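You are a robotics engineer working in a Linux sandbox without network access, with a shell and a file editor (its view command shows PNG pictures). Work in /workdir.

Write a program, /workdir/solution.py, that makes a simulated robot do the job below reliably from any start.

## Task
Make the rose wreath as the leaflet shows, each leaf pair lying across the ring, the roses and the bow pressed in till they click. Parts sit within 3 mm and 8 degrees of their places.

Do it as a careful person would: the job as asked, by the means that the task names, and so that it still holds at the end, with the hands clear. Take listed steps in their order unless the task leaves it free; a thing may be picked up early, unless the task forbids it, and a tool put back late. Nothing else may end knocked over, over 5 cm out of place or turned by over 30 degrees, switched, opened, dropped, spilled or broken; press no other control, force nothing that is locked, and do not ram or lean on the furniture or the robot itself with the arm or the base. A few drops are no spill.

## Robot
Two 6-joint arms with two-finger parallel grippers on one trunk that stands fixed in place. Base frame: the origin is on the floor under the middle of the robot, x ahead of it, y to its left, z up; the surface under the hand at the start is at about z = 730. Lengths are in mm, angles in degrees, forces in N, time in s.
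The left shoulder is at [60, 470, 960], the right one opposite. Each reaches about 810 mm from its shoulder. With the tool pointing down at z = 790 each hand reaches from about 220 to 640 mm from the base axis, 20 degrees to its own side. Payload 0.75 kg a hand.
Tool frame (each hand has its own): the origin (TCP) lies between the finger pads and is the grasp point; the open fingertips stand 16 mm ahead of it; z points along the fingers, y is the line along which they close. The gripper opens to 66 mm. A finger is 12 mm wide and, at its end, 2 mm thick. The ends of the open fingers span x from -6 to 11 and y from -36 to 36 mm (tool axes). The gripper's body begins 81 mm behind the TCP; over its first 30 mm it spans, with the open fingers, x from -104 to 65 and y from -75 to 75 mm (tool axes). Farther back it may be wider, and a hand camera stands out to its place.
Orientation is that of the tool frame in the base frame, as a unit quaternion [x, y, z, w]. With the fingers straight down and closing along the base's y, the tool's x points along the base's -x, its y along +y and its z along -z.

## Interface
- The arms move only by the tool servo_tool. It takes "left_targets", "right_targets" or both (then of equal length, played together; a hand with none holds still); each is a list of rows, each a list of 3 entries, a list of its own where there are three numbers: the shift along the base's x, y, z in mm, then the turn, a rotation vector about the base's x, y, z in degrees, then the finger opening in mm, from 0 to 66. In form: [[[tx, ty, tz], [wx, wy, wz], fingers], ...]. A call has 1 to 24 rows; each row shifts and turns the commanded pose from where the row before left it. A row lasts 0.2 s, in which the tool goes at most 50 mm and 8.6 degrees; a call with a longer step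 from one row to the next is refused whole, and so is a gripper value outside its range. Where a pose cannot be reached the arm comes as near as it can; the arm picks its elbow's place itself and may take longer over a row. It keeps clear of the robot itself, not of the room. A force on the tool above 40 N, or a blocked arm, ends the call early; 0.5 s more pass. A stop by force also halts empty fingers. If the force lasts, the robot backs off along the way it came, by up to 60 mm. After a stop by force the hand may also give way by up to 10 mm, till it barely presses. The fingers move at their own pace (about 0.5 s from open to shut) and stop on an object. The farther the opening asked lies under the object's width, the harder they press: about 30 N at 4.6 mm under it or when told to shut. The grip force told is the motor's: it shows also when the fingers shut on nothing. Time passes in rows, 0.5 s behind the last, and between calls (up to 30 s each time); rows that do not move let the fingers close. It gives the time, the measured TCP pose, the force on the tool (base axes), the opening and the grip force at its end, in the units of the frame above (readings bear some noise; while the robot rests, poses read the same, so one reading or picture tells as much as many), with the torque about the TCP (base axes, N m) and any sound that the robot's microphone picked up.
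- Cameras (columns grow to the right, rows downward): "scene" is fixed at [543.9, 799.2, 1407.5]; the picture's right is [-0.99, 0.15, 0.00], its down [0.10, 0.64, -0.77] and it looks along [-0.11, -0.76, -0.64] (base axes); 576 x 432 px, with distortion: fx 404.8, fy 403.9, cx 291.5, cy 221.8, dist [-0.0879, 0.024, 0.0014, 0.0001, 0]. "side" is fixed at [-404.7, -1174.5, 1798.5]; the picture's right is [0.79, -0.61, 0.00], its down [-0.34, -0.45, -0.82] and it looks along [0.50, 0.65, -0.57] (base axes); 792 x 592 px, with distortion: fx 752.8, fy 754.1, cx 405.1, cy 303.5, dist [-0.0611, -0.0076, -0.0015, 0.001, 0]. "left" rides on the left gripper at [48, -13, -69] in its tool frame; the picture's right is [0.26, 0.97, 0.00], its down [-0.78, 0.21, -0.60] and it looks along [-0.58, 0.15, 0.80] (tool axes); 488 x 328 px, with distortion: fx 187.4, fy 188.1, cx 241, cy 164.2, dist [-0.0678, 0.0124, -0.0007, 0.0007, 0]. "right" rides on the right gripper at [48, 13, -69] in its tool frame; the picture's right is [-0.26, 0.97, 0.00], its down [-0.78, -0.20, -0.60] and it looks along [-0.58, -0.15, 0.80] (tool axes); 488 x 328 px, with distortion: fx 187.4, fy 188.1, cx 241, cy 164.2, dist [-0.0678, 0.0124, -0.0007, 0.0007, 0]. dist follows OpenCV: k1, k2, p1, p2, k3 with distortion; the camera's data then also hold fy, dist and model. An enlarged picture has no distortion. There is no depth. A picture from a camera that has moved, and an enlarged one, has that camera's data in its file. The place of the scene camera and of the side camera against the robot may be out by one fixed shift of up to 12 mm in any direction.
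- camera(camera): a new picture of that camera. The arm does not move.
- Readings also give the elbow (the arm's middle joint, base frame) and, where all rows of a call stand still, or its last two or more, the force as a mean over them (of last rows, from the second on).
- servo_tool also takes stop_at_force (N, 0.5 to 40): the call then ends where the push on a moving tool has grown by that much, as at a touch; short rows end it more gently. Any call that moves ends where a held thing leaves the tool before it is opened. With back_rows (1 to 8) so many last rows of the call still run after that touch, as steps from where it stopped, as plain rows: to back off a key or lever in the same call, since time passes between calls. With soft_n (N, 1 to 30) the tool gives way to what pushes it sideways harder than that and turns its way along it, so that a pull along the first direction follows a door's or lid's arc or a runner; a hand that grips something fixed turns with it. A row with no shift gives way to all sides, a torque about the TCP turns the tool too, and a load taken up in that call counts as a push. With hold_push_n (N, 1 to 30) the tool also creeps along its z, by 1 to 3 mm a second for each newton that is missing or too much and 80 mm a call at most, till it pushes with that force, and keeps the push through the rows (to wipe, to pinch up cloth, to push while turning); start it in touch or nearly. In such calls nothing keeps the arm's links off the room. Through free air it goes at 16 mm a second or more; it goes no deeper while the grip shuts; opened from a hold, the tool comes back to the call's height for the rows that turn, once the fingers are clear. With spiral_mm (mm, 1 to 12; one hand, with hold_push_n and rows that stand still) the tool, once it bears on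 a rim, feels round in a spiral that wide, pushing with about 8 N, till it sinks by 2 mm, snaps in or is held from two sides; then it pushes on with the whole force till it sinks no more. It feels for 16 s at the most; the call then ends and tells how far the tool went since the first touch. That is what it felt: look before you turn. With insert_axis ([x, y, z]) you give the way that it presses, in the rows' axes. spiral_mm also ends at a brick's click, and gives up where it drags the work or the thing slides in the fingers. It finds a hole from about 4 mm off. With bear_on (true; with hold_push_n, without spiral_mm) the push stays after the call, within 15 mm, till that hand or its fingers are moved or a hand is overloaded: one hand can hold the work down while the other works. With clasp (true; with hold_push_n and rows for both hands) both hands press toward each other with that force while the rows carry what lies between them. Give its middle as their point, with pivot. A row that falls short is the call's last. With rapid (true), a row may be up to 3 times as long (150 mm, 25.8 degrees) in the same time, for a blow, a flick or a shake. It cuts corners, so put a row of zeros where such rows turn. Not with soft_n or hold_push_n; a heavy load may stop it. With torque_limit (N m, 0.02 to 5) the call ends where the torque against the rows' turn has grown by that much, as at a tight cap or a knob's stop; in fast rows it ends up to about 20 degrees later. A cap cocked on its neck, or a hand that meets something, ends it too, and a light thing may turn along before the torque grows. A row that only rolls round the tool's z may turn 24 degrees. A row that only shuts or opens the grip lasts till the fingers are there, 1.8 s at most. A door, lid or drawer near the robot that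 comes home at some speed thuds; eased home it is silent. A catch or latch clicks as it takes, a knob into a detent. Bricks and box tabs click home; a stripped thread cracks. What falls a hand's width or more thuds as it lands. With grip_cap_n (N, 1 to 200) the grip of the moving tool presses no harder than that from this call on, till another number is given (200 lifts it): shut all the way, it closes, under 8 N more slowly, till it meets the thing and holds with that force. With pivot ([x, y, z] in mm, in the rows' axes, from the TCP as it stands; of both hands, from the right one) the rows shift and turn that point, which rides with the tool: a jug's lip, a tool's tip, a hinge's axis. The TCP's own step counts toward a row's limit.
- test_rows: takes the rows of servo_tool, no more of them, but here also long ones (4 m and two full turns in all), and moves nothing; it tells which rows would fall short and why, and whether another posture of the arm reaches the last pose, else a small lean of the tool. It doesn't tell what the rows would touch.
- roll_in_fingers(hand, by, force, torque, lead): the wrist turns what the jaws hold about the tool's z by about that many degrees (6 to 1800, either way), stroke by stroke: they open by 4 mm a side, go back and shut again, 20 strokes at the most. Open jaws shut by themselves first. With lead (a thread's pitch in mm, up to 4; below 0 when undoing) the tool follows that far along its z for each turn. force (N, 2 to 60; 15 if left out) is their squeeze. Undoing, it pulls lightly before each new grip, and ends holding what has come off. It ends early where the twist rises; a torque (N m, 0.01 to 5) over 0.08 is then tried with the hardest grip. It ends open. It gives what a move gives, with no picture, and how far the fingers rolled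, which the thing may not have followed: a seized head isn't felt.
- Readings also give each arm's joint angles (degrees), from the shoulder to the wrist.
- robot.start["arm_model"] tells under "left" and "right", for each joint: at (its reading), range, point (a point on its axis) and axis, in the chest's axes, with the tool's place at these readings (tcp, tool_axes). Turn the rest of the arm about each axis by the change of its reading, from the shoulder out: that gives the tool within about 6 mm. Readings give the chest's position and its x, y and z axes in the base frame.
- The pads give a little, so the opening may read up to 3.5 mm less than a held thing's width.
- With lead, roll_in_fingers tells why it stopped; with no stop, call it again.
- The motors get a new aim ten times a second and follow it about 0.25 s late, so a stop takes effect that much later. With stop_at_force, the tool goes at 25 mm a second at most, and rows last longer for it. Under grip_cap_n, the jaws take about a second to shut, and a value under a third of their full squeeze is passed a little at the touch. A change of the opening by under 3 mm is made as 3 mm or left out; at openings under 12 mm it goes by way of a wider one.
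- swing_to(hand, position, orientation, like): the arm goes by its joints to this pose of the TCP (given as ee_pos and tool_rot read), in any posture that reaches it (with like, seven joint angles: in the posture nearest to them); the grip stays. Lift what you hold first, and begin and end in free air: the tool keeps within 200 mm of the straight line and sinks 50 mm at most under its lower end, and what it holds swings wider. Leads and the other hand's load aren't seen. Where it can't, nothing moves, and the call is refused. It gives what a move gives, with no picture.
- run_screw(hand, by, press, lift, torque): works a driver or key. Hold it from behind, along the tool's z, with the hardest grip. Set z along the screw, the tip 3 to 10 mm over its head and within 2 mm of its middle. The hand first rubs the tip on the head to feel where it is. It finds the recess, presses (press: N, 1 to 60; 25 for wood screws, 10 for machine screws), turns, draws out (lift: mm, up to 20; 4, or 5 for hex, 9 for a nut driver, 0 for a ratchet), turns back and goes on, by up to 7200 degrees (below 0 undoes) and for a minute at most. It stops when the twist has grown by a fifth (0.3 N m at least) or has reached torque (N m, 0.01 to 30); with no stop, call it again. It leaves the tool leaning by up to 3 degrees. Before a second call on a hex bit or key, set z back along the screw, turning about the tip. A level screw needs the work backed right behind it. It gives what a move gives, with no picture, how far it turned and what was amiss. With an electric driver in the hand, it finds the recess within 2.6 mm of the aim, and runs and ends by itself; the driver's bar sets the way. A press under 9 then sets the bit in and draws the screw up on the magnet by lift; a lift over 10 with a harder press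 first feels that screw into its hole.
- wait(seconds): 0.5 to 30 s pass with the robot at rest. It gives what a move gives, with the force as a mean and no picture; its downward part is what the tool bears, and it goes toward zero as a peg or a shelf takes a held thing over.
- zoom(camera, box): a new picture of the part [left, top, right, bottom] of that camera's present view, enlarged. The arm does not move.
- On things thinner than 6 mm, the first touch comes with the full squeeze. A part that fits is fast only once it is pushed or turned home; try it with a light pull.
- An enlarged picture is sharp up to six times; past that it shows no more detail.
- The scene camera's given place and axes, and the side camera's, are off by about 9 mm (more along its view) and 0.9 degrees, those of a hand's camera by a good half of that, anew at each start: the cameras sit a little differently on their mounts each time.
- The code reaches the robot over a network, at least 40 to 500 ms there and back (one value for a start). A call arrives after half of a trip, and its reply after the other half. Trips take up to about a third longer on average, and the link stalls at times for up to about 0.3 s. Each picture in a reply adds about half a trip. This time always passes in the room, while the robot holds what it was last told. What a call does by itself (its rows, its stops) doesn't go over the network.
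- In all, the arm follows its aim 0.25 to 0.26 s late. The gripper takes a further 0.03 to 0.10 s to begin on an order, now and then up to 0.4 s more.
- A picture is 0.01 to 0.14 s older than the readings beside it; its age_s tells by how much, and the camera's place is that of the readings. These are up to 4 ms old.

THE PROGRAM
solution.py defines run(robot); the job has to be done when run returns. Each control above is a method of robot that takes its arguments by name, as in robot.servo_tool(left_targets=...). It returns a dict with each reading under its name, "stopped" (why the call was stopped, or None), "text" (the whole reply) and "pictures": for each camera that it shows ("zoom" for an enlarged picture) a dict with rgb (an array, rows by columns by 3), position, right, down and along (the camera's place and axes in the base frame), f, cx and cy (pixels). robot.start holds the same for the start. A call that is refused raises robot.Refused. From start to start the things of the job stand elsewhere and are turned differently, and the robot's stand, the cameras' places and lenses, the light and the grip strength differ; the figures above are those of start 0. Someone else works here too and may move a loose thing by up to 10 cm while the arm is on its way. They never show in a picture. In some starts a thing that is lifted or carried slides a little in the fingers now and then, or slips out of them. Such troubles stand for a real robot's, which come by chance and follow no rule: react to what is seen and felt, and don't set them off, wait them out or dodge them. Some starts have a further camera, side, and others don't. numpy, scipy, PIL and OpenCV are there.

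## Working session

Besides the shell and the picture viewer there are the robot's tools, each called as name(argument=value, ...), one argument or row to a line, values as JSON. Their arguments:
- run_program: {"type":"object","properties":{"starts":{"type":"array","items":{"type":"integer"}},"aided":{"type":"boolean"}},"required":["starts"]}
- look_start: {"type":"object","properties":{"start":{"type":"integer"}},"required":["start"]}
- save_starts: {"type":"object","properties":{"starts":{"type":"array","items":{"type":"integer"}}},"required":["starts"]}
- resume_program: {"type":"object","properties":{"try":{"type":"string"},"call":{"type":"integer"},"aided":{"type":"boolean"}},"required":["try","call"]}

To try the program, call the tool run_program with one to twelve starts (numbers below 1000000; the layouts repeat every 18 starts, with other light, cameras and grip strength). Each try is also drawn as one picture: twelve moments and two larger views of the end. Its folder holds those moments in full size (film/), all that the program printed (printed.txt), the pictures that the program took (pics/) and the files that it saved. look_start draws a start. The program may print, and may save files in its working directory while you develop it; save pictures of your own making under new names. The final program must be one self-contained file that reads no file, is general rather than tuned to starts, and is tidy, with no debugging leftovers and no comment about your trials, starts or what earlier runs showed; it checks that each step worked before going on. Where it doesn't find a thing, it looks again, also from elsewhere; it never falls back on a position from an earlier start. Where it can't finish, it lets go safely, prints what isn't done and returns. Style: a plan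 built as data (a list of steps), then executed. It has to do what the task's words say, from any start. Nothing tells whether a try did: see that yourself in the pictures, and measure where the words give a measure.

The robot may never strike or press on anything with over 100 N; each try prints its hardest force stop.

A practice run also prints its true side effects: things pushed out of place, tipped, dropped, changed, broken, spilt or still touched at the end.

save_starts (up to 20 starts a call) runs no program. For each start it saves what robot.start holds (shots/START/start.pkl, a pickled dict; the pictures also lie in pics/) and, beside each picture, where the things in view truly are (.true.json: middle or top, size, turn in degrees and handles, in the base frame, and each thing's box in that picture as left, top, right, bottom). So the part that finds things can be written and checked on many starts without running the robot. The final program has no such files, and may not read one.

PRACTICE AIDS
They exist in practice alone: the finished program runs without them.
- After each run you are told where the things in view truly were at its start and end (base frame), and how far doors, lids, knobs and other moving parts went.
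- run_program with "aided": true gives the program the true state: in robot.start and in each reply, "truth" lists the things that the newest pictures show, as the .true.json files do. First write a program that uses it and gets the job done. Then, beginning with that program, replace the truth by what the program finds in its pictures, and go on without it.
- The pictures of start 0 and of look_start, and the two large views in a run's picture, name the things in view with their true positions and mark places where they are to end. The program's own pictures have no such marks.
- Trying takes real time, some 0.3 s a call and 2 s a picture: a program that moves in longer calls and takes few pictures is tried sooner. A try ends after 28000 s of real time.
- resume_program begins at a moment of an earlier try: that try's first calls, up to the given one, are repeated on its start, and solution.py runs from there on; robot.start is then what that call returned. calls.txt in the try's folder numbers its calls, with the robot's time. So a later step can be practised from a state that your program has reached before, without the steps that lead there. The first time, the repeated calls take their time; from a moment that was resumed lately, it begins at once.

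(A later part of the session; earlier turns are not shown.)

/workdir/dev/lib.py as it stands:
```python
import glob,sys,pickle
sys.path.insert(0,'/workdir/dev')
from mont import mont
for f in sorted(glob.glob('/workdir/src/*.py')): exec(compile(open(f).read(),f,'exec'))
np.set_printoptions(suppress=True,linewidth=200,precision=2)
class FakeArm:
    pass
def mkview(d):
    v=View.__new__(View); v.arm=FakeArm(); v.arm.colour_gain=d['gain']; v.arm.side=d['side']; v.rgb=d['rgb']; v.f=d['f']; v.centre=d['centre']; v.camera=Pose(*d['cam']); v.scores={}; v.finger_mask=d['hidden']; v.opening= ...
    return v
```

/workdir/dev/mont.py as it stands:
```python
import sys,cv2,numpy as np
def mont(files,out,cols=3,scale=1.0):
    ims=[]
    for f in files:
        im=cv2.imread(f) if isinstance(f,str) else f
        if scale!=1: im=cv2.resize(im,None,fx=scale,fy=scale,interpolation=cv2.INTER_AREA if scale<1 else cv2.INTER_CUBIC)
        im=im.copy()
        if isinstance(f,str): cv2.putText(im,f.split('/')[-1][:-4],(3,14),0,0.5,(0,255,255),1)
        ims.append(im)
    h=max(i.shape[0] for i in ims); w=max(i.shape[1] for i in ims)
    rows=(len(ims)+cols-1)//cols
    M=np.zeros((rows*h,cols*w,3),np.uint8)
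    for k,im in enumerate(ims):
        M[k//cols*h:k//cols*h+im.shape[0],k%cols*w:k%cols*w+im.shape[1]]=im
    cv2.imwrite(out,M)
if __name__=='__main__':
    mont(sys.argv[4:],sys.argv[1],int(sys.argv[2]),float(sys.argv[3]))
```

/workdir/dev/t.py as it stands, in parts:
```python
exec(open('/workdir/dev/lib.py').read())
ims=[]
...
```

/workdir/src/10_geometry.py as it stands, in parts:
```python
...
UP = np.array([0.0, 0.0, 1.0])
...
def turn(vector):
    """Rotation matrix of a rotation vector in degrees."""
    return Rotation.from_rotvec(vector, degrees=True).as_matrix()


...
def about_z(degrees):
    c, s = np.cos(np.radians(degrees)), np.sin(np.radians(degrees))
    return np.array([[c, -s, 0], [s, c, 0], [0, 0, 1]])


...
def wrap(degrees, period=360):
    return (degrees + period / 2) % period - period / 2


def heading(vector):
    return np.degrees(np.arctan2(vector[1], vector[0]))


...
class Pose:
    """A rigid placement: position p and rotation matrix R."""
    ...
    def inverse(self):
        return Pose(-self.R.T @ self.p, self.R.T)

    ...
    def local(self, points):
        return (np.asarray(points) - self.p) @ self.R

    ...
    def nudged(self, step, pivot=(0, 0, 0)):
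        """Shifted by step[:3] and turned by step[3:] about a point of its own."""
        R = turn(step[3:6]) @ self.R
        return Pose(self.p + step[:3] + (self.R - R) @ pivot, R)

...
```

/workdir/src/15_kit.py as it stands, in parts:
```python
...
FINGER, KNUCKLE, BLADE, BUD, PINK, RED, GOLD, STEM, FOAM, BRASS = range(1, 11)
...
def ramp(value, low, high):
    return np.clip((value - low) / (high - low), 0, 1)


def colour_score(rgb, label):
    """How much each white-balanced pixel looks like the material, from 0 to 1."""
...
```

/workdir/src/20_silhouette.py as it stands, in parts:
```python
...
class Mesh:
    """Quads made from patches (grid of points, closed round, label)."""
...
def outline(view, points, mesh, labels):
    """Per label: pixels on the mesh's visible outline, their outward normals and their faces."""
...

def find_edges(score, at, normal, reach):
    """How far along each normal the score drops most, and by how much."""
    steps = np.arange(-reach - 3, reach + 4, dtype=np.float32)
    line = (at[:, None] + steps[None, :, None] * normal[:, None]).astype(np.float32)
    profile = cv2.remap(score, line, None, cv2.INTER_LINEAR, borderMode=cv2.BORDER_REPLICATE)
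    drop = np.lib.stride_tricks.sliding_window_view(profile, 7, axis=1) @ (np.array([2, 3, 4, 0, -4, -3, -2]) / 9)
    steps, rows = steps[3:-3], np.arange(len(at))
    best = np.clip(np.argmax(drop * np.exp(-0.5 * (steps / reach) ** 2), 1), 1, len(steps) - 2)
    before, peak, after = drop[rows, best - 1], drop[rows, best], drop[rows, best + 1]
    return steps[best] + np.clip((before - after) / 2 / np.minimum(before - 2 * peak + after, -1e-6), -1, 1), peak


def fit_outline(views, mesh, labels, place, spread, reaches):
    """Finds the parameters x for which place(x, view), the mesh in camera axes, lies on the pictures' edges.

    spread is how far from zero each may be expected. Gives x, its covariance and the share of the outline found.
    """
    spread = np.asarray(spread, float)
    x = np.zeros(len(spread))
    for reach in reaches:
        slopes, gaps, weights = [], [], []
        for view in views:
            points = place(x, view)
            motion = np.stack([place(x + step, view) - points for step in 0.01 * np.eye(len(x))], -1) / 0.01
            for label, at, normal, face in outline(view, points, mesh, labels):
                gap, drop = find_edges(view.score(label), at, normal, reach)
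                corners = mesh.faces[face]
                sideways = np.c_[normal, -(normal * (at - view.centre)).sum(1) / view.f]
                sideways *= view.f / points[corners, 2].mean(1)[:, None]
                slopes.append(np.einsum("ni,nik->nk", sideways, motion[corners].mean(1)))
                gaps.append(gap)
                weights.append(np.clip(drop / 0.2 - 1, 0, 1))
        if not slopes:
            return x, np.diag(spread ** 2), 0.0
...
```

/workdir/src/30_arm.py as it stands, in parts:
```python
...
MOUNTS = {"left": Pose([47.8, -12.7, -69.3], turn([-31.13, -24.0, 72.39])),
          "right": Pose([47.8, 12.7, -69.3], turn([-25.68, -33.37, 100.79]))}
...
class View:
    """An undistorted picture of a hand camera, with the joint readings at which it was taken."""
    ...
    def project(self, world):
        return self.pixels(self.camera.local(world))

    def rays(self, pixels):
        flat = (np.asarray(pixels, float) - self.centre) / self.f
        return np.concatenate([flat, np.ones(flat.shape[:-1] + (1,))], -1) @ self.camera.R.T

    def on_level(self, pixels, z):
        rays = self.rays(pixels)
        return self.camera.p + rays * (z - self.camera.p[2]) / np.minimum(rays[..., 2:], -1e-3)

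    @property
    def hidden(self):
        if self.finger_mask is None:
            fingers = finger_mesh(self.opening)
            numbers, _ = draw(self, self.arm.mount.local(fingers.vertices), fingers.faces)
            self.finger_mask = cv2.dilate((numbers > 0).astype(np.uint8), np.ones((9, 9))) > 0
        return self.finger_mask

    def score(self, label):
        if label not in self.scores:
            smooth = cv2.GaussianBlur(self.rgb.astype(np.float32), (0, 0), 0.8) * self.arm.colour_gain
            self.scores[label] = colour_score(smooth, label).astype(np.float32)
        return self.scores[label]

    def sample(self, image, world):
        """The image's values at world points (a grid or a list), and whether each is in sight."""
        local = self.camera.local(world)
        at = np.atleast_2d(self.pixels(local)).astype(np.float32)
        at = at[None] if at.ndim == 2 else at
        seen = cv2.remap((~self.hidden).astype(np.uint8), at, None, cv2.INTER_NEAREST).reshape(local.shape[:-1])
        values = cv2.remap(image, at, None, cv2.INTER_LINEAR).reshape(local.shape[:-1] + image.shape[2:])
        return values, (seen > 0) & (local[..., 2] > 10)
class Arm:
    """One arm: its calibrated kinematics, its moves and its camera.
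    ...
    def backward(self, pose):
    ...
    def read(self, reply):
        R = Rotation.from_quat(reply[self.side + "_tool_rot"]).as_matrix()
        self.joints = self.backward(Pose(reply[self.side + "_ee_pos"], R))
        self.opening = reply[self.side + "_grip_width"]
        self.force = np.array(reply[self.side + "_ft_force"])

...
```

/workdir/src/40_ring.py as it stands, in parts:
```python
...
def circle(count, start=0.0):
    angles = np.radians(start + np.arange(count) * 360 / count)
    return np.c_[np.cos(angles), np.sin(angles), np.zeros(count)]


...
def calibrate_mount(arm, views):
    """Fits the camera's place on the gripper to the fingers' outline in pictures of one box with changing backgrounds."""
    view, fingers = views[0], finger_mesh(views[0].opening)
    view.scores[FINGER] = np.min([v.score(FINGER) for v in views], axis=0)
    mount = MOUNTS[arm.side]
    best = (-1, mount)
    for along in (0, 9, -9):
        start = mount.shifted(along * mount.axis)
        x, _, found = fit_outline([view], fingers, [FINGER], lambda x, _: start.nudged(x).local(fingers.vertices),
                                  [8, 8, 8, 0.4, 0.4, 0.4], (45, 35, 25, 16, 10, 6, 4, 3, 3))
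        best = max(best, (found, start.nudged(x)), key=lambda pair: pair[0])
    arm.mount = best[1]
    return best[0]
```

View /workdir/tmp/m.png

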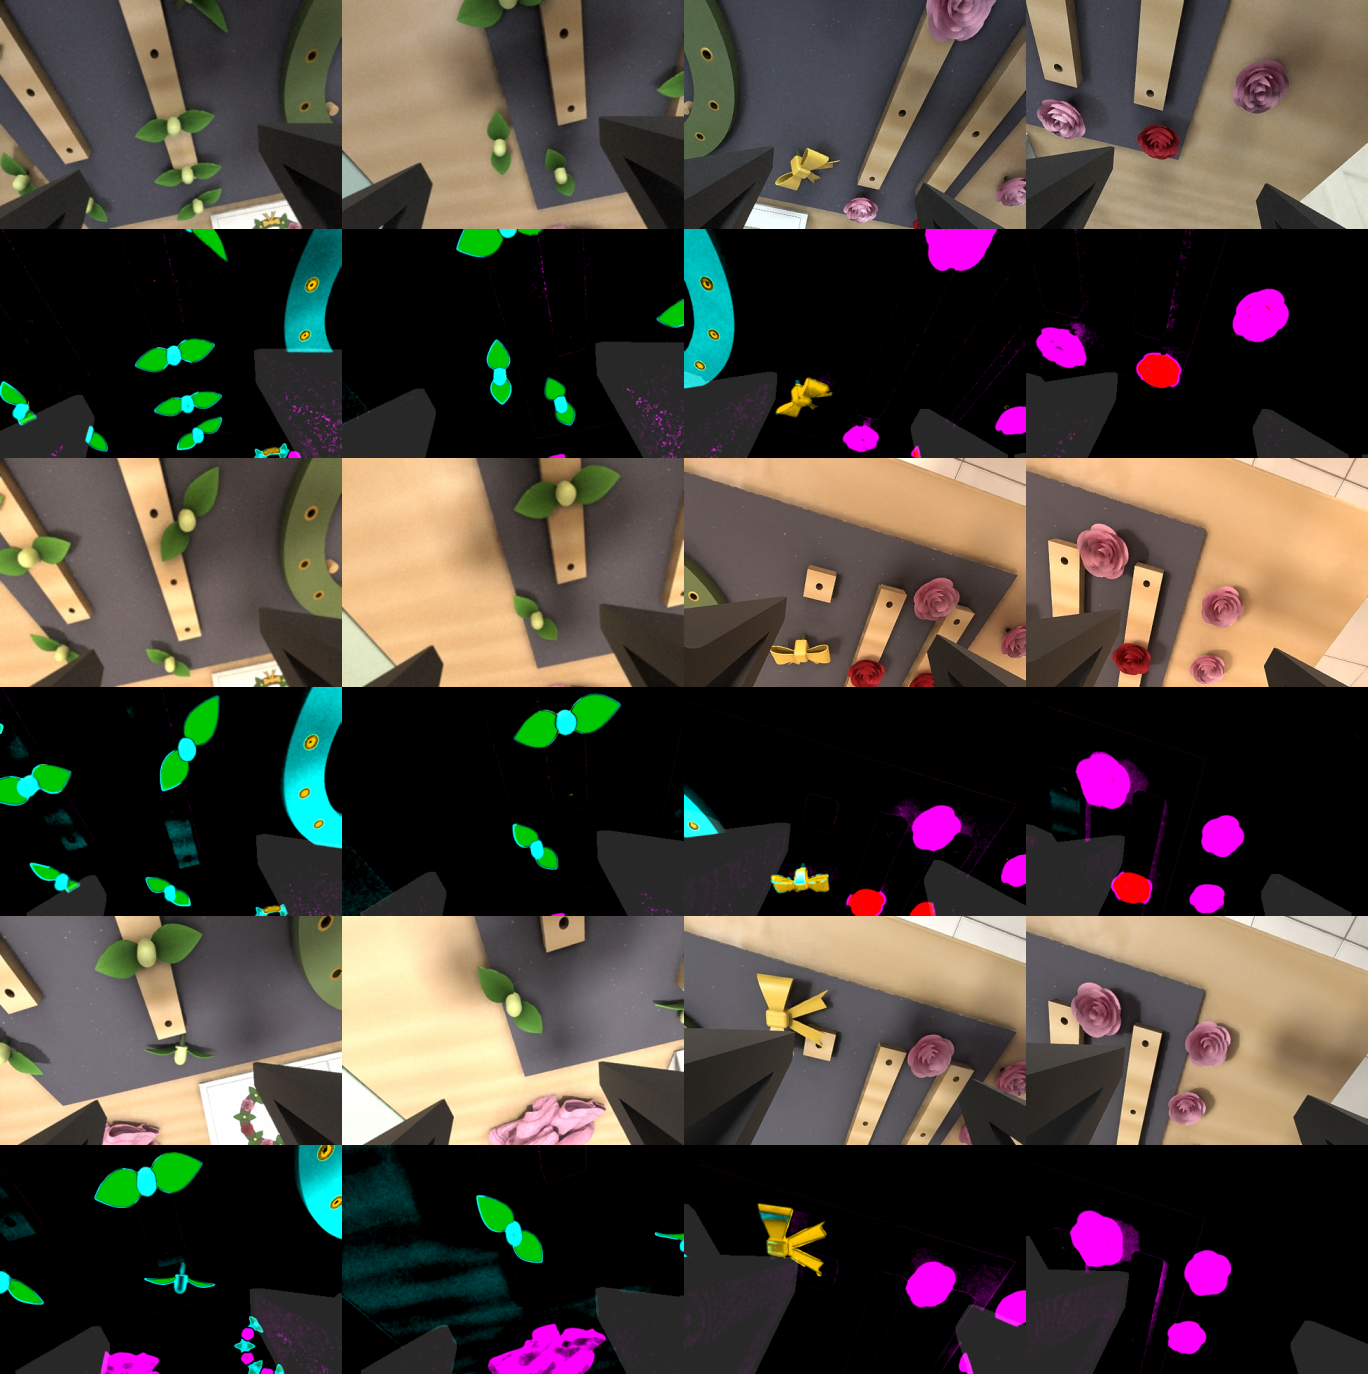

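```bash
cd /workdir && python - <<'EOF'
s=open('src/20_silhouette.py').read()
i=s.index('def find_edges'); j=s.index('def fit_outline')
s=s[:i]+'''def find_edges(view, label, at, normal, reach):
    """How far along each normal the material ends, and how clearly."""
    steps = np.arange(-reach - 5, reach + 6, dtype=np.float32)
    line = (at[:, None] + steps[None, :, None] * normal[:, None]).astype(np.float32)

    def drops(image, kernel):
        profile = cv2.remap(image, line, None, cv2.INTER_LINEAR, borderMode=cv2.BORDER_REPLICATE)
        return np.lib.stride_tricks.sliding_window_view(profile, 7, axis=1) @ kernel

    drop = drops(view.score(label), np.array([2, 3, 4, 0, -4, -3, -2]) / 9)
    change = np.linalg.norm(drops(view.balanced, np.array([0, 1, 2, 0, -2, -1, 0]) / 3), axis=-1)
    steps, rows = steps[3:-3], np.arange(len(at))
    rough = np.argmax(drop * np.exp(-0.5 * (steps / reach) ** 2), 1)
    best = np.clip(np.argmax(change * np.exp(-0.5 * ((steps - steps[rough, None]) / 2) ** 2), 1), 1, len(steps) - 2)
    before, peak, after = change[rows, best - 1], change[rows, best], change[rows, best + 1]
    fine = np.clip((before - after) / 2 / np.minimum(before - 2 * peak + after, -1e-6), -1, 1)
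    return steps[best] + fine, drop[rows, rough]


'''+s[j:]
s=s.replace('find_edges(view.score(label), at, normal, reach)','find_edges(view, label, at, normal, reach)')
open('src/20_silhouette.py','w').write(s)
s=open('src/30_arm.py').read()
s=s.replace('''    def score(self, label):
        if label not in self.scores:
            smooth = cv2.GaussianBlur(self.rgb.astype(np.float32), (0, 0), 0.8) * self.arm.colour_gain
            self.scores[label] = colour_score(smooth, label).astype(np.float32)
        return self.scores[label]
''','''    @property
    def balanced(self):
        """The picture white-balanced; a channel that is clipped is not dimmed."""
        if "rgb" not in self.scores:
            smooth = cv2.GaussianBlur(self.rgb.astype(np.float32), (0, 0), 0.8)
            clipped = ramp(smooth, 238, 254)
            self.scores["rgb"] = smooth * np.maximum(self.arm.colour_gain, 1.06 * clipped)
        return self.scores["rgb"]

    def score(self, label):
        if label not in self.scores:
            self.scores[label] = colour_score(self.balanced, label).astype(np.float32)
        return self.scores[label]
''')
open('src/30_arm.py','w').write(s)
s=open('src/40_ring.py').read()
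s=s.replace('''    view.scores[FINGER] = np.min([v.score(FINGER) for v in views], axis=0)
''','''    view.scores = {"rgb": np.max([v.balanced for v in views], axis=0)}
''')
open('src/40_ring.py','w').write(s)
EOF
cat >> dev/lib.py <<'EOF'
def overlay(v,pts,mesh,labels,crop=None):
    im=np.ascontiguousarray(v.rgb[...,::-1]).copy()
    for lab,at,n,f in outline(v,pts,mesh,labels):
        gap,drop=find_edges(v,lab,at,n,3)
        for a,g,d in zip(at,gap,drop): cv2.circle(im,tuple(np.round(a*16).astype(int)),14,(255,255,0) if d>.3 and abs(g)<1.5 else (0,0,255),-1,cv2.LINE_AA,4)
    return im
class FakeRobot:
    def __init__(s,start): s.start=start
def views006():
    st,log=pickle.load(open('/workdir/runs/006_start0/log.pkl','rb')); o=pickle.load(open('/workdir/runs/010_start0/out.pkl','rb'))
    arms={}
    for h in ('left','right'):
        a=arms[h]=Arm(FakeRobot(st),h); a.errors,p,R,a.colour_gain=o['cal'][h]; a.mount=Pose(p,R)
    out=[]
    for i,(name,k,r,last,dt) in enumerate(log):
        if name!='zoom': continue
        a=arms[k['camera']]; pic=r['pictures']['zoom']; a.read(last)
        R=Rotation.from_matrix(np.array([pic[k] for k in ("right","down","along")]).T).as_matrix()
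        a.joints=a.backward(Pose(pic['position'],R)@MOUNTS[a.side].inverse()); v=View(a,pic); v.i=i; out.append(v)
    return out,np.array(o['ring'][0])-[469,0,752]
EOF
cat > dev/leaffit.py <<'EOF'
exec(open('/workdir/dev/lib.py').read())
from scipy.interpolate import CubicSpline
V,off=views006()
def lathe(prof,label,n=16,power=2,ratio=1.):
    c=circle(n); c=c/((np.abs(c)**power).sum(1)**(1/power))[:,None]; prof=np.array(prof,float)
    return (c[None]*prof[:,0,None,None]*[1,ratio,1]+prof[:,1,None,None]*UP,True,label)
names='rs tipr tipz rc zc0 zc1 rb0 rb1 zb1 rb2 zb2 rb3 zb3 ztop pw ratio x1 w1 w2 w3 w4 w5 z0 z1 z2 curl th'.split()
s0=np.array([2.6,1.2,2,6.5,13,15,6.3,6.5,26,5.6,29.5,3.5,32,33,2.4,1,40,7,11,11,8.5,4.5,16,18,20,.04,.8])
def leaf(s):
    P=dict(zip(names,s)); g=lambda *k:[P[i] for i in k]
    t=np.linspace(0,1,19); x=4+t*(P['x1']-4); w=CubicSpline([0,1/6,2/6,3/6,4/6,5/6,1],[1.5,*g('w1','w2','w3','w4','w5'),0])(t); z=CubicSpline([0,.5,1],g('z0','z1','z2'))(t)
    u=np.array([-1,-.6,0,.6,1]); u=np.r_[u,u[::-1]]; lo=np.r_[np.zeros(5),np.ones(5)]
    y=w[:,None]*u; G=np.stack([x[:,None]+0*y,y,z[:,None]+P['curl']*10*np.abs(y)*.5+P['curl']*y*y*.5-lo*P['th']],-1)
    zz=np.linspace(P['zc1'],P['zb1'],5); rr=np.linspace(P['rb0'],P['rb1'],5)
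    return Mesh(lathe([(0,0),(P['tipr'],0),(P['rs'],P['tipz']),(P['rs'],6),(P['rs'],10),(P['rs'],P['zc0'])],STEM,12),
      lathe([(0,P['zc0']),(P['rc'],P['zc0']),(P['rc'],P['zc1']),(0,P['zc1'])],BUD,20),
      lathe([*zip(rr,zz),g('rb2','zb2'),g('rb3','zb3'),(0,P['ztop'])],BUD,20,P['pw'],P['ratio']),(G,True,BLADE),(G*[-1,-1,1],True,BLADE))
pose=Pose(np.array([496,-418,730.])+off,about_z(-13+90))
vs=[v for v in V if v.arm.side=='right']
vs=[v for v in vs if np.all(np.abs(v.project(pose.p+20*UP)-[244,164])<[230,160])]; print(len(vs),[round(v.f) for v in vs])
m=leaf(s0); labs=[BLADE,BUD,STEM]
best=None
for yaw in (0,90):
    p0=Pose(pose.p,about_z(yaw)@pose.R)
    x,cov,found=fit_outline(vs,m,[BLADE,BUD],lambda x,v:v.camera.local(p0.nudged(x).place(m.vertices)),[5,5,3,.1,.1,10],(40,30,20,12,8,5))
    print(yaw,x,found)
    if best is None or found>best[0]: best=(found,p0.nudged(x))
pose=best[1]; n=len(s0)
for i,v in enumerate(vs): v.k=6+n+2*i
sig=np.r_[[2,2,2,.1,.1,3],np.where(np.isin(names,['curl','ratio']),.05,np.where(np.isin(names,['pw','th']),.5,1.5)),np.full(2*len(vs),.3)]
sig[6+names.index('ztop')]=.01; sig[6+names.index('x1')]=.5
cache={}
def place(x,v):
    key=x[6:6+n].tobytes()
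    if key not in cache: cache[key]=leaf(s0+x[6:6+n]).vertices
    return v.camera.local(pose.nudged(x[:6]).place(cache[key]))+[x[v.k],x[v.k+1],0]
x,cov,found=fit_outline(vs,m,labs,place,sig,(14,10,8,6,4,4,3,3))
print(found,x[:6],pose.nudged(x[:6]).p-off,{k:round(float(a),2) for k,a in zip(names,s0+x[6:6+n])}); print(x[6+n:])
mont([overlay(v,place(x,v),m,labs) for v in vs][:16],'/workdir/tmp/m.png',4,.8)
EOF
time python dev/leaffit.py
```

```text
21 [496, 996, 493, 514, 1027, 481, 962, 501, 1003, 512, 1017, 524, 1069, 496, 1000, 505, 1021, 515, 489, 491, 986]
0 [ -0.14  -1.4   -0.45  -0.04   0.03 -61.11] 0.16287505899777135
90 [-0.21 -1.36 -0.89 -0.03 -0.03 -0.37] 0.3658746275614626
0.862896726012422 [-0.18 -0.06  0.17 -0.01  0.02  0.74] [ 495.61 -419.42  729.28] {'rs': 2.87, 'tipr': 1.87, 'tipz': 2.12, 'rc': 6.37, 'zc0': 12.52, 'zc1': 13.16, 'rb0': 6.62, 'rb1': 6.7, 'zb1': 24.93, 'rb2': 5.99, 'zb2': 31.59, 'rb3': -1.85, 'zb3': 31.9, 'ztop': 33.0, 'pw': 1.95, 'ratio': 0.98, 'x1': 40.05, 'w1': 9.61, 'w2': 11.36, 'w3': 10.93, 'w4': 8.52, 'w5': 4.91, 'z0': 14.81, 'z1': 18.97, 'z2': 20.35, 'curl': 0.02, 'th': 0.91}
[ 0.49  0.36  0.55  0.52  0.27  0.16  0.47  0.39  0.53  0.44  0.94 -0.31  1.14 -0.14  0.07  0.44  0.17  0.6   0.29  0.24  0.3   0.34  0.15  0.15  0.17  0.19 -0.18 -0.7  -0.13 -0.5   0.53  0.5   0.51
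  0.59  0.36 -0.08  0.48 -0.54  0.88 -0.23  0.9   0.07]
real	0m3.918s
user	0m4.799s
sys	0m0.379s
```

View /workdir/tmp/m.png

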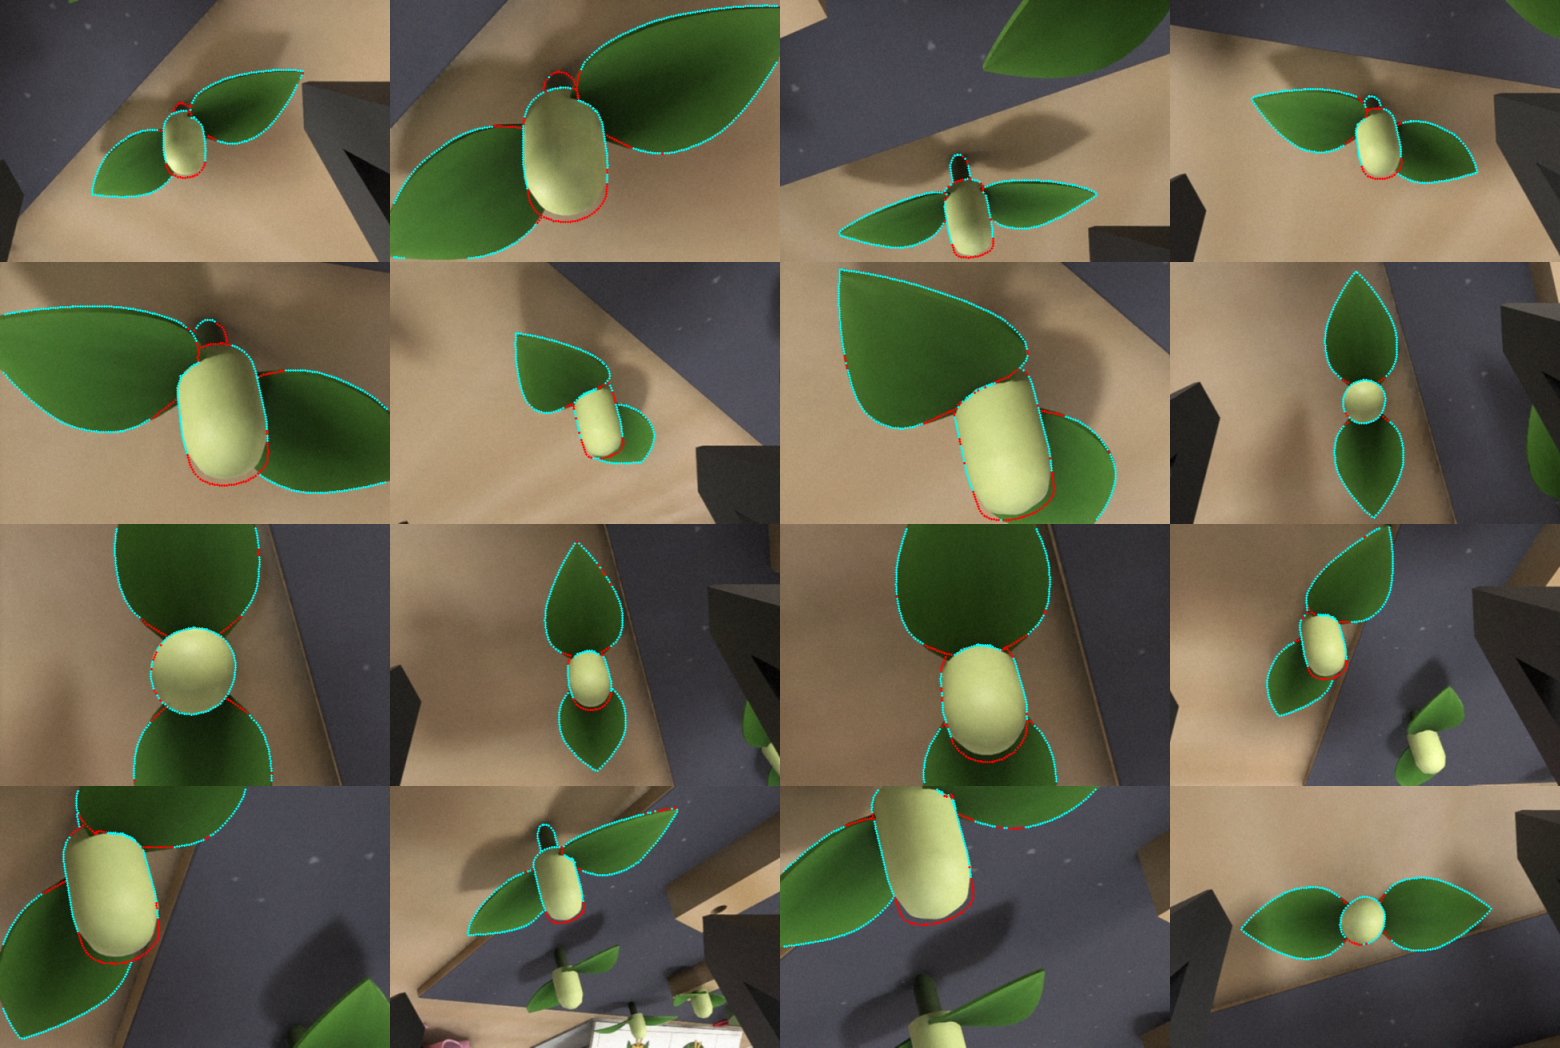

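```bash
cd /workdir && cat > dev/shapefit.py <<'EOF'
exec(open('/workdir/dev/lib.py').read())
from scipy.interpolate import CubicSpline
V,off=views006()
def lathe(prof,label,n=16,sub=3):
    prof=np.array(prof,float); t=np.arange(0,len(prof)-1+1e-6,1/sub); prof=np.c_[[np.interp(t,np.arange(len(prof)),prof[:,i]) for i in (0,1)]].T
    return (circle(n)[None]*prof[:,0,None,None]+prof[:,1,None,None]*UP,True,label)
def stem(P): return lathe([(0,0),(P['tipr'],0),(P['rs'],P['tipz']),(P['rs'],7),(P['rs'],13)],STEM,12)
def leaf(P):
    g=lambda *k:[P[i] for i in k]
    t=np.linspace(0,1,19); x=4+t*36; w=CubicSpline([0,1/12,1/6,2/6,3/6,4/6,5/6,1],[*g('w0','w05','w1','w2','w3','w4','w5'),0])(t); z=CubicSpline([0,.5,1],g('z0','z1','z2'))(t)
    u=np.array([-1,-.9,-.5,0,.5,.9,1]); u=np.r_[u,u[::-1]]; lo=np.r_[np.zeros(7),np.ones(7)]
    y=w[:,None]*u; G=np.stack([x[:,None]+0*y,y,z[:,None]+P['curl']*y*y+P['vee']*np.abs(y)-lo*P['th']],-1)
    return Mesh(stem(P),lathe([(0,P['zc0']),(P['rb0'],P['zc0']),(P['rb0'],16),(P['rb1'],22),(P['rb2'],27),(P['rb3'],29),(P['rb4'],31),(3,P['zb5']),(0,33)],BUD,20),(G,True,BLADE),(G*[-1,-1,1],True,BLADE))
def whorl(P,k,n,label):
    g=lambda a:P[a+k]
    ang=np.arange(n*10)*36/n; u=np.abs(wrap(ang,360/n))/(180/n); t=np.linspace(0,1,7)[:,None]**.7
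    r1=g('r')-g('dr')*u**2; z1=g('z')-g('dz')*u**2
    r=g('rb')+(r1-g('rb'))*(t+g('bul')*t*(1-t)); z=P['zc']+(z1-P['zc'])*t; a=np.radians(ang+g('ph'))
    return (np.stack([r*np.cos(a),r*np.sin(a),z],-1),True,label)
def rose(P):
    return Mesh(stem(P),lathe([(0,13),(P['rc0'],13),(P['rc1'],P['zc']),(0,P['zc'])],STEM,20),whorl(P,'1',5,PINK),whorl(P,'2',5,PINK),
       lathe([(8,20),(P['r3'],P['z3']),(P['r4'],P['z4']),(4,P['z5']),(0,P['z5'])],PINK,20))
def bow(P):
    a,b,e=P['a'],P['b'],1.5; c=circle(24); rows=[]
    for z,ins in ((P['k0'],4),(P['k0'],e),(P['k0']+.45,.45),(P['k0']+e,0),(18,0),(22,0),(26,0),(30,0),(P['k1']-e,0),(P['k1']-.45,.45),(P['k1'],e),(P['k1'],3.5),(P['k1'],5)):
        d=c/((np.abs(c)**8).sum(1)**(1/8))[:,None]; rows.append(d*[a-ins,b-ins*b/a if ins>3 else b-ins,0]+z*UP)
    t=np.linspace(0,1,25)[:,None]; v=np.linspace(-1,1,7)[None]; s=np.sin(np.pi*t); x=4+(P['lx']-4)*s**P['lp']
    z=P['lz0']+P['lrise']*s**P['lp']+P['lgap']*np.cos(np.pi*t)*(P['lg0']+s**P['lq'])
    L=np.stack([x+0*v,P['ly']*s+v*(P['lw0']+(P['lw1']-P['lw0'])*s**P['lwp']),z+0*v+P['lsk']*v*s],-1)
    t=np.linspace(0,1,12)[:,None]; v=np.linspace(-1,1,7)[None]; tt=t*(1-P['notch']*(1-np.abs(v))); an=np.radians(P['tang']); d=np.array([np.sin(an),-np.cos(an)]); w=v*(P['tw0']+(P['tw1']-P['tw0'])*tt)
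    T=np.stack([P['tx']+d[0]*P['tl']*tt-d[1]*w,-6+d[1]*P['tl']*tt+d[0]*w,P['tz0']+(P['tz1']-P['tz0'])*tt+P['tb']*tt*(1-tt)],-1)
    return Mesh(stem(P),(np.array(rows),True,GOLD),(L,False,GOLD),(L*[-1,1,1],False,GOLD),(T,False,GOLD),(T*[-1,1,1],False,GOLD))
which=sys.argv[1]
S=dict(rs=(2.85,.3),tipr=(1.8,.5),tipz=(2,.5))
if which=='leaf':
    S.update(zc0=(13,.5),rb0=(6.5,1),rb1=(6.5,1),rb2=(6.5,1),rb3=(6,1),rb4=(5,1),zb5=(32.3,.5),w0=(2,1),w05=(6,1),w1=(9.3,1),w2=(11.4,1),w3=(10.9,1),w4=(8.5,1),w5=(4.9,1),z0=(14.8,1),z1=(19,1),z2=(20.3,1),curl=(.01,.02),vee=(.1,.2),th=(.9,.3))
    make,labs,pose,side=leaf,[BLADE,BUD,STEM],Pose(np.array([495.6,-419.4,729.3])+off,about_z(167.4)),'right'; yaws=[0]; ps=[5,5,3,.1,.1,10]
elif which=='rose':
    S.update(rc0=(9,1),rc1=(11,1),zc=(16.5,1),r1=(22,1),dr1=(2.5,1),z1=(31,2),dz1=(3,2),rb1=(10.5,1),bul1=(.2,.3),ph1=(0,.01),r2=(18,2),dr2=(2,1),z2=(35,2),dz2=(3,2),rb2=(9,.1),bul2=(.2,.1),ph2=(36,10),r3=(12.5,2),z3=(36,2),r4=(8,1),z4=(38,1),z5=(39,.5))
    make,labs,pose,side=rose,[PINK,STEM],Pose(np.array([499,444,730.])+off,about_z(0)),'left'; yaws=range(0,72,12); ps=[5,5,3,.1,.1,10]
else:
    S.update(a=(5.5,1),b=(7.5,1),k0=(13,.5),k1=(35,.5),lx=(32,1),lp=(1,.2),lz0=(28,2),lrise=(0,2),lgap=(6,2),lg0=(.2,.2),lq=(1.5,.3),ly=(3,2),lw0=(4,1),lw1=(12,2),lwp=(1,.2),lsk=(0,.5),notch=(.15,.1),tang=(22,5),tw0=(3,1),tw1=(5,1),tx=(2.5,1),tl=(36,3),tz0=(26,3),tz1=(18,3),tb=(0,3))
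    make,labs,side=bow,[GOLD,STEM],'left'; yaws=range(0,360,30); ps=[8,8,5,10,10,20]
    pose=Pose(np.array([541,198,736.])+off,turn([22,0,0]))
names=list(S); s0=np.array([S[k][0] for k in names],float); n=len(s0); mk=lambda s:make(dict(zip(names,s)))
vs=[v for v in V if v.arm.side==side and np.all(np.abs(v.project(pose.p+20*UP)-[244,164])<[200,140]) and (which=='leaf' or v.i>(140 if which=='rose' else 195))]; print(len(vs))
m=mk(s0); best=None
for yaw in yaws:
    p0=Pose(pose.p,about_z(yaw)@pose.R); few=[v for v in vs if v.f<700] if which=='bow' else vs
    x,cov,found=fit_outline(few,m,labs[:2],lambda x,v:v.camera.local(p0.nudged(x,(0,0,25)).place(m.vertices)),ps,(60,40,30,20,12,8,5))
    if best is None or found>best[0]: best=(found,p0.nudged(x,(0,0,25)))
pose=best[1]; print(best[0],pose.p-off,pose.R)
for i,v in enumerate(vs): v.k=6+n+2*i
sig=np.r_[[2,2,2],[2,2,3] if which=='bow' else [.1,.1,3],[S[k][1] for k in names],np.full(2*len(vs),.3)]
cache={}
def place(x,v):
    key=x[6:6+n].tobytes()
    if key not in cache: cache[key]=mk(s0+x[6:6+n]).vertices
    return v.camera.local(pose.nudged(x[:6]).place(cache[key]))+[x[v.k],x[v.k+1],0]
x,cov,found=fit_outline(vs,m,labs,place,sig,(30,24,20,14,10,8,6,4,4,3,3))
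P=pose.nudged(x[:6]); print(found,P.p-off,P.tilt,heading(P.R[:,0]),{k:round(float(a),2) for k,a in zip(names,s0+x[6:6+n])}); print(np.abs(x[6+n:]).mean()); W=mk(s0+x[6:6+n]).vertices; print(W.min(0),W.max(0))
ims=[overlay(v,place(x,v),m,labs) for v in vs if which!='bow' or v.f<700]
mont(ims[:12],f'/workdir/tmp/{which}.png',4,.8)
EOF
for w in leaf rose bow; do python dev/shapefit.py $w; done
```

```text
21
0.4759157100413092 [ 495.84 -419.39  729.65] [[-0.97 -0.22  0.  ]
 [ 0.22 -0.97  0.  ]
 [ 0.    0.    1.  ]]
0.9302420621062916 [ 495.59 -419.46  728.86] 0.09802462541759412 167.37858036689659 {'rs': 2.84, 'tipr': 1.41, 'tipz': 2.03, 'zc0': 13.31, 'rb0': 6.52, 'rb1': 6.58, 'rb2': 6.59, 'rb3': 6.06, 'rb4': 5.31, 'zb5': 32.98, 'w0': 3.97, 'w05': 7.42, 'w1': 9.57, 'w2': 11.45, 'w3': 10.91, 'w4': 8.58, 'w5': 4.95, 'z0': 15.51, 'z1': 19.85, 'z2': 20.7, 'curl': 0.01, 'vee': 0.08, 'th': 0.84}
0.4096145256245444
[-40.   -11.51   0.  ] [40.   11.51 33.  ]
13
0.31752130703551523 [498.13 443.99 728.55] [[ 0.89 -0.45 -0.  ]
 [ 0.45  0.89 -0.  ]
 [ 0.   -0.    1.  ]]
0.6148100298324259 [498.18 444.2  728.79] 0.12867115987250122 29.192039237333695 {'rs': 2.98, 'tipr': 1.57, 'tipz': 1.96, 'rc0': 9.5, 'rc1': 11.1, 'zc': 17.66, 'r1': 22.68, 'dr1': 2.37, 'z1': 30.17, 'dz1': 3.05, 'rb1': 13.06, 'bul1': 0.11, 'ph1': 0.0, 'r2': 18.79, 'dr2': 1.24, 'z2': 34.49, 'dz2': 2.66, 'rb2': 9.05, 'bul2': 0.36, 'ph2': 32.9, 'r3': 16.04, 'z3': 34.96, 'r4': 8.29, 'z4': 38.89, 'z5': 38.94}
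0.2279321715890812
[-21.14 -22.26   0.  ] [22.68 22.26 38.94]
18
0.31824558147589005 [530.78 180.4  737.14] [[-0.88 -0.43  0.19]
 [ 0.47 -0.81  0.35]
 [-0.    0.4   0.92]]
0.7000635811835623 [531.02 180.95 736.21] 22.383287358488104 152.0220593592294 {'rs': 2.95, 'tipr': 1.43, 'tipz': 1.97, 'a': 6.89, 'b': 8.71, 'k0': 13.68, 'k1': 34.8, 'lx': 32.39, 'lp': 1.04, 'lz0': 29.63, 'lrise': 0.01, 'lgap': 8.07, 'lg0': 0.26, 'lq': 1.27, 'ly': -0.11, 'lw0': 4.33, 'lw1': 14.02, 'lwp': 0.99, 'lsk': -0.09, 'notch': 0.05, 'tang': 25.24, 'tw0': 3.49, 'tw1': 6.35, 'tx': 1.9, 'tl': 37.07, 'tz0': 25.59, 'tz1': 17.37, 'tb': 1.05}
0.19681930643998152
[-32.39 -42.24   0.  ] [32.39 13.91 34.83]
```

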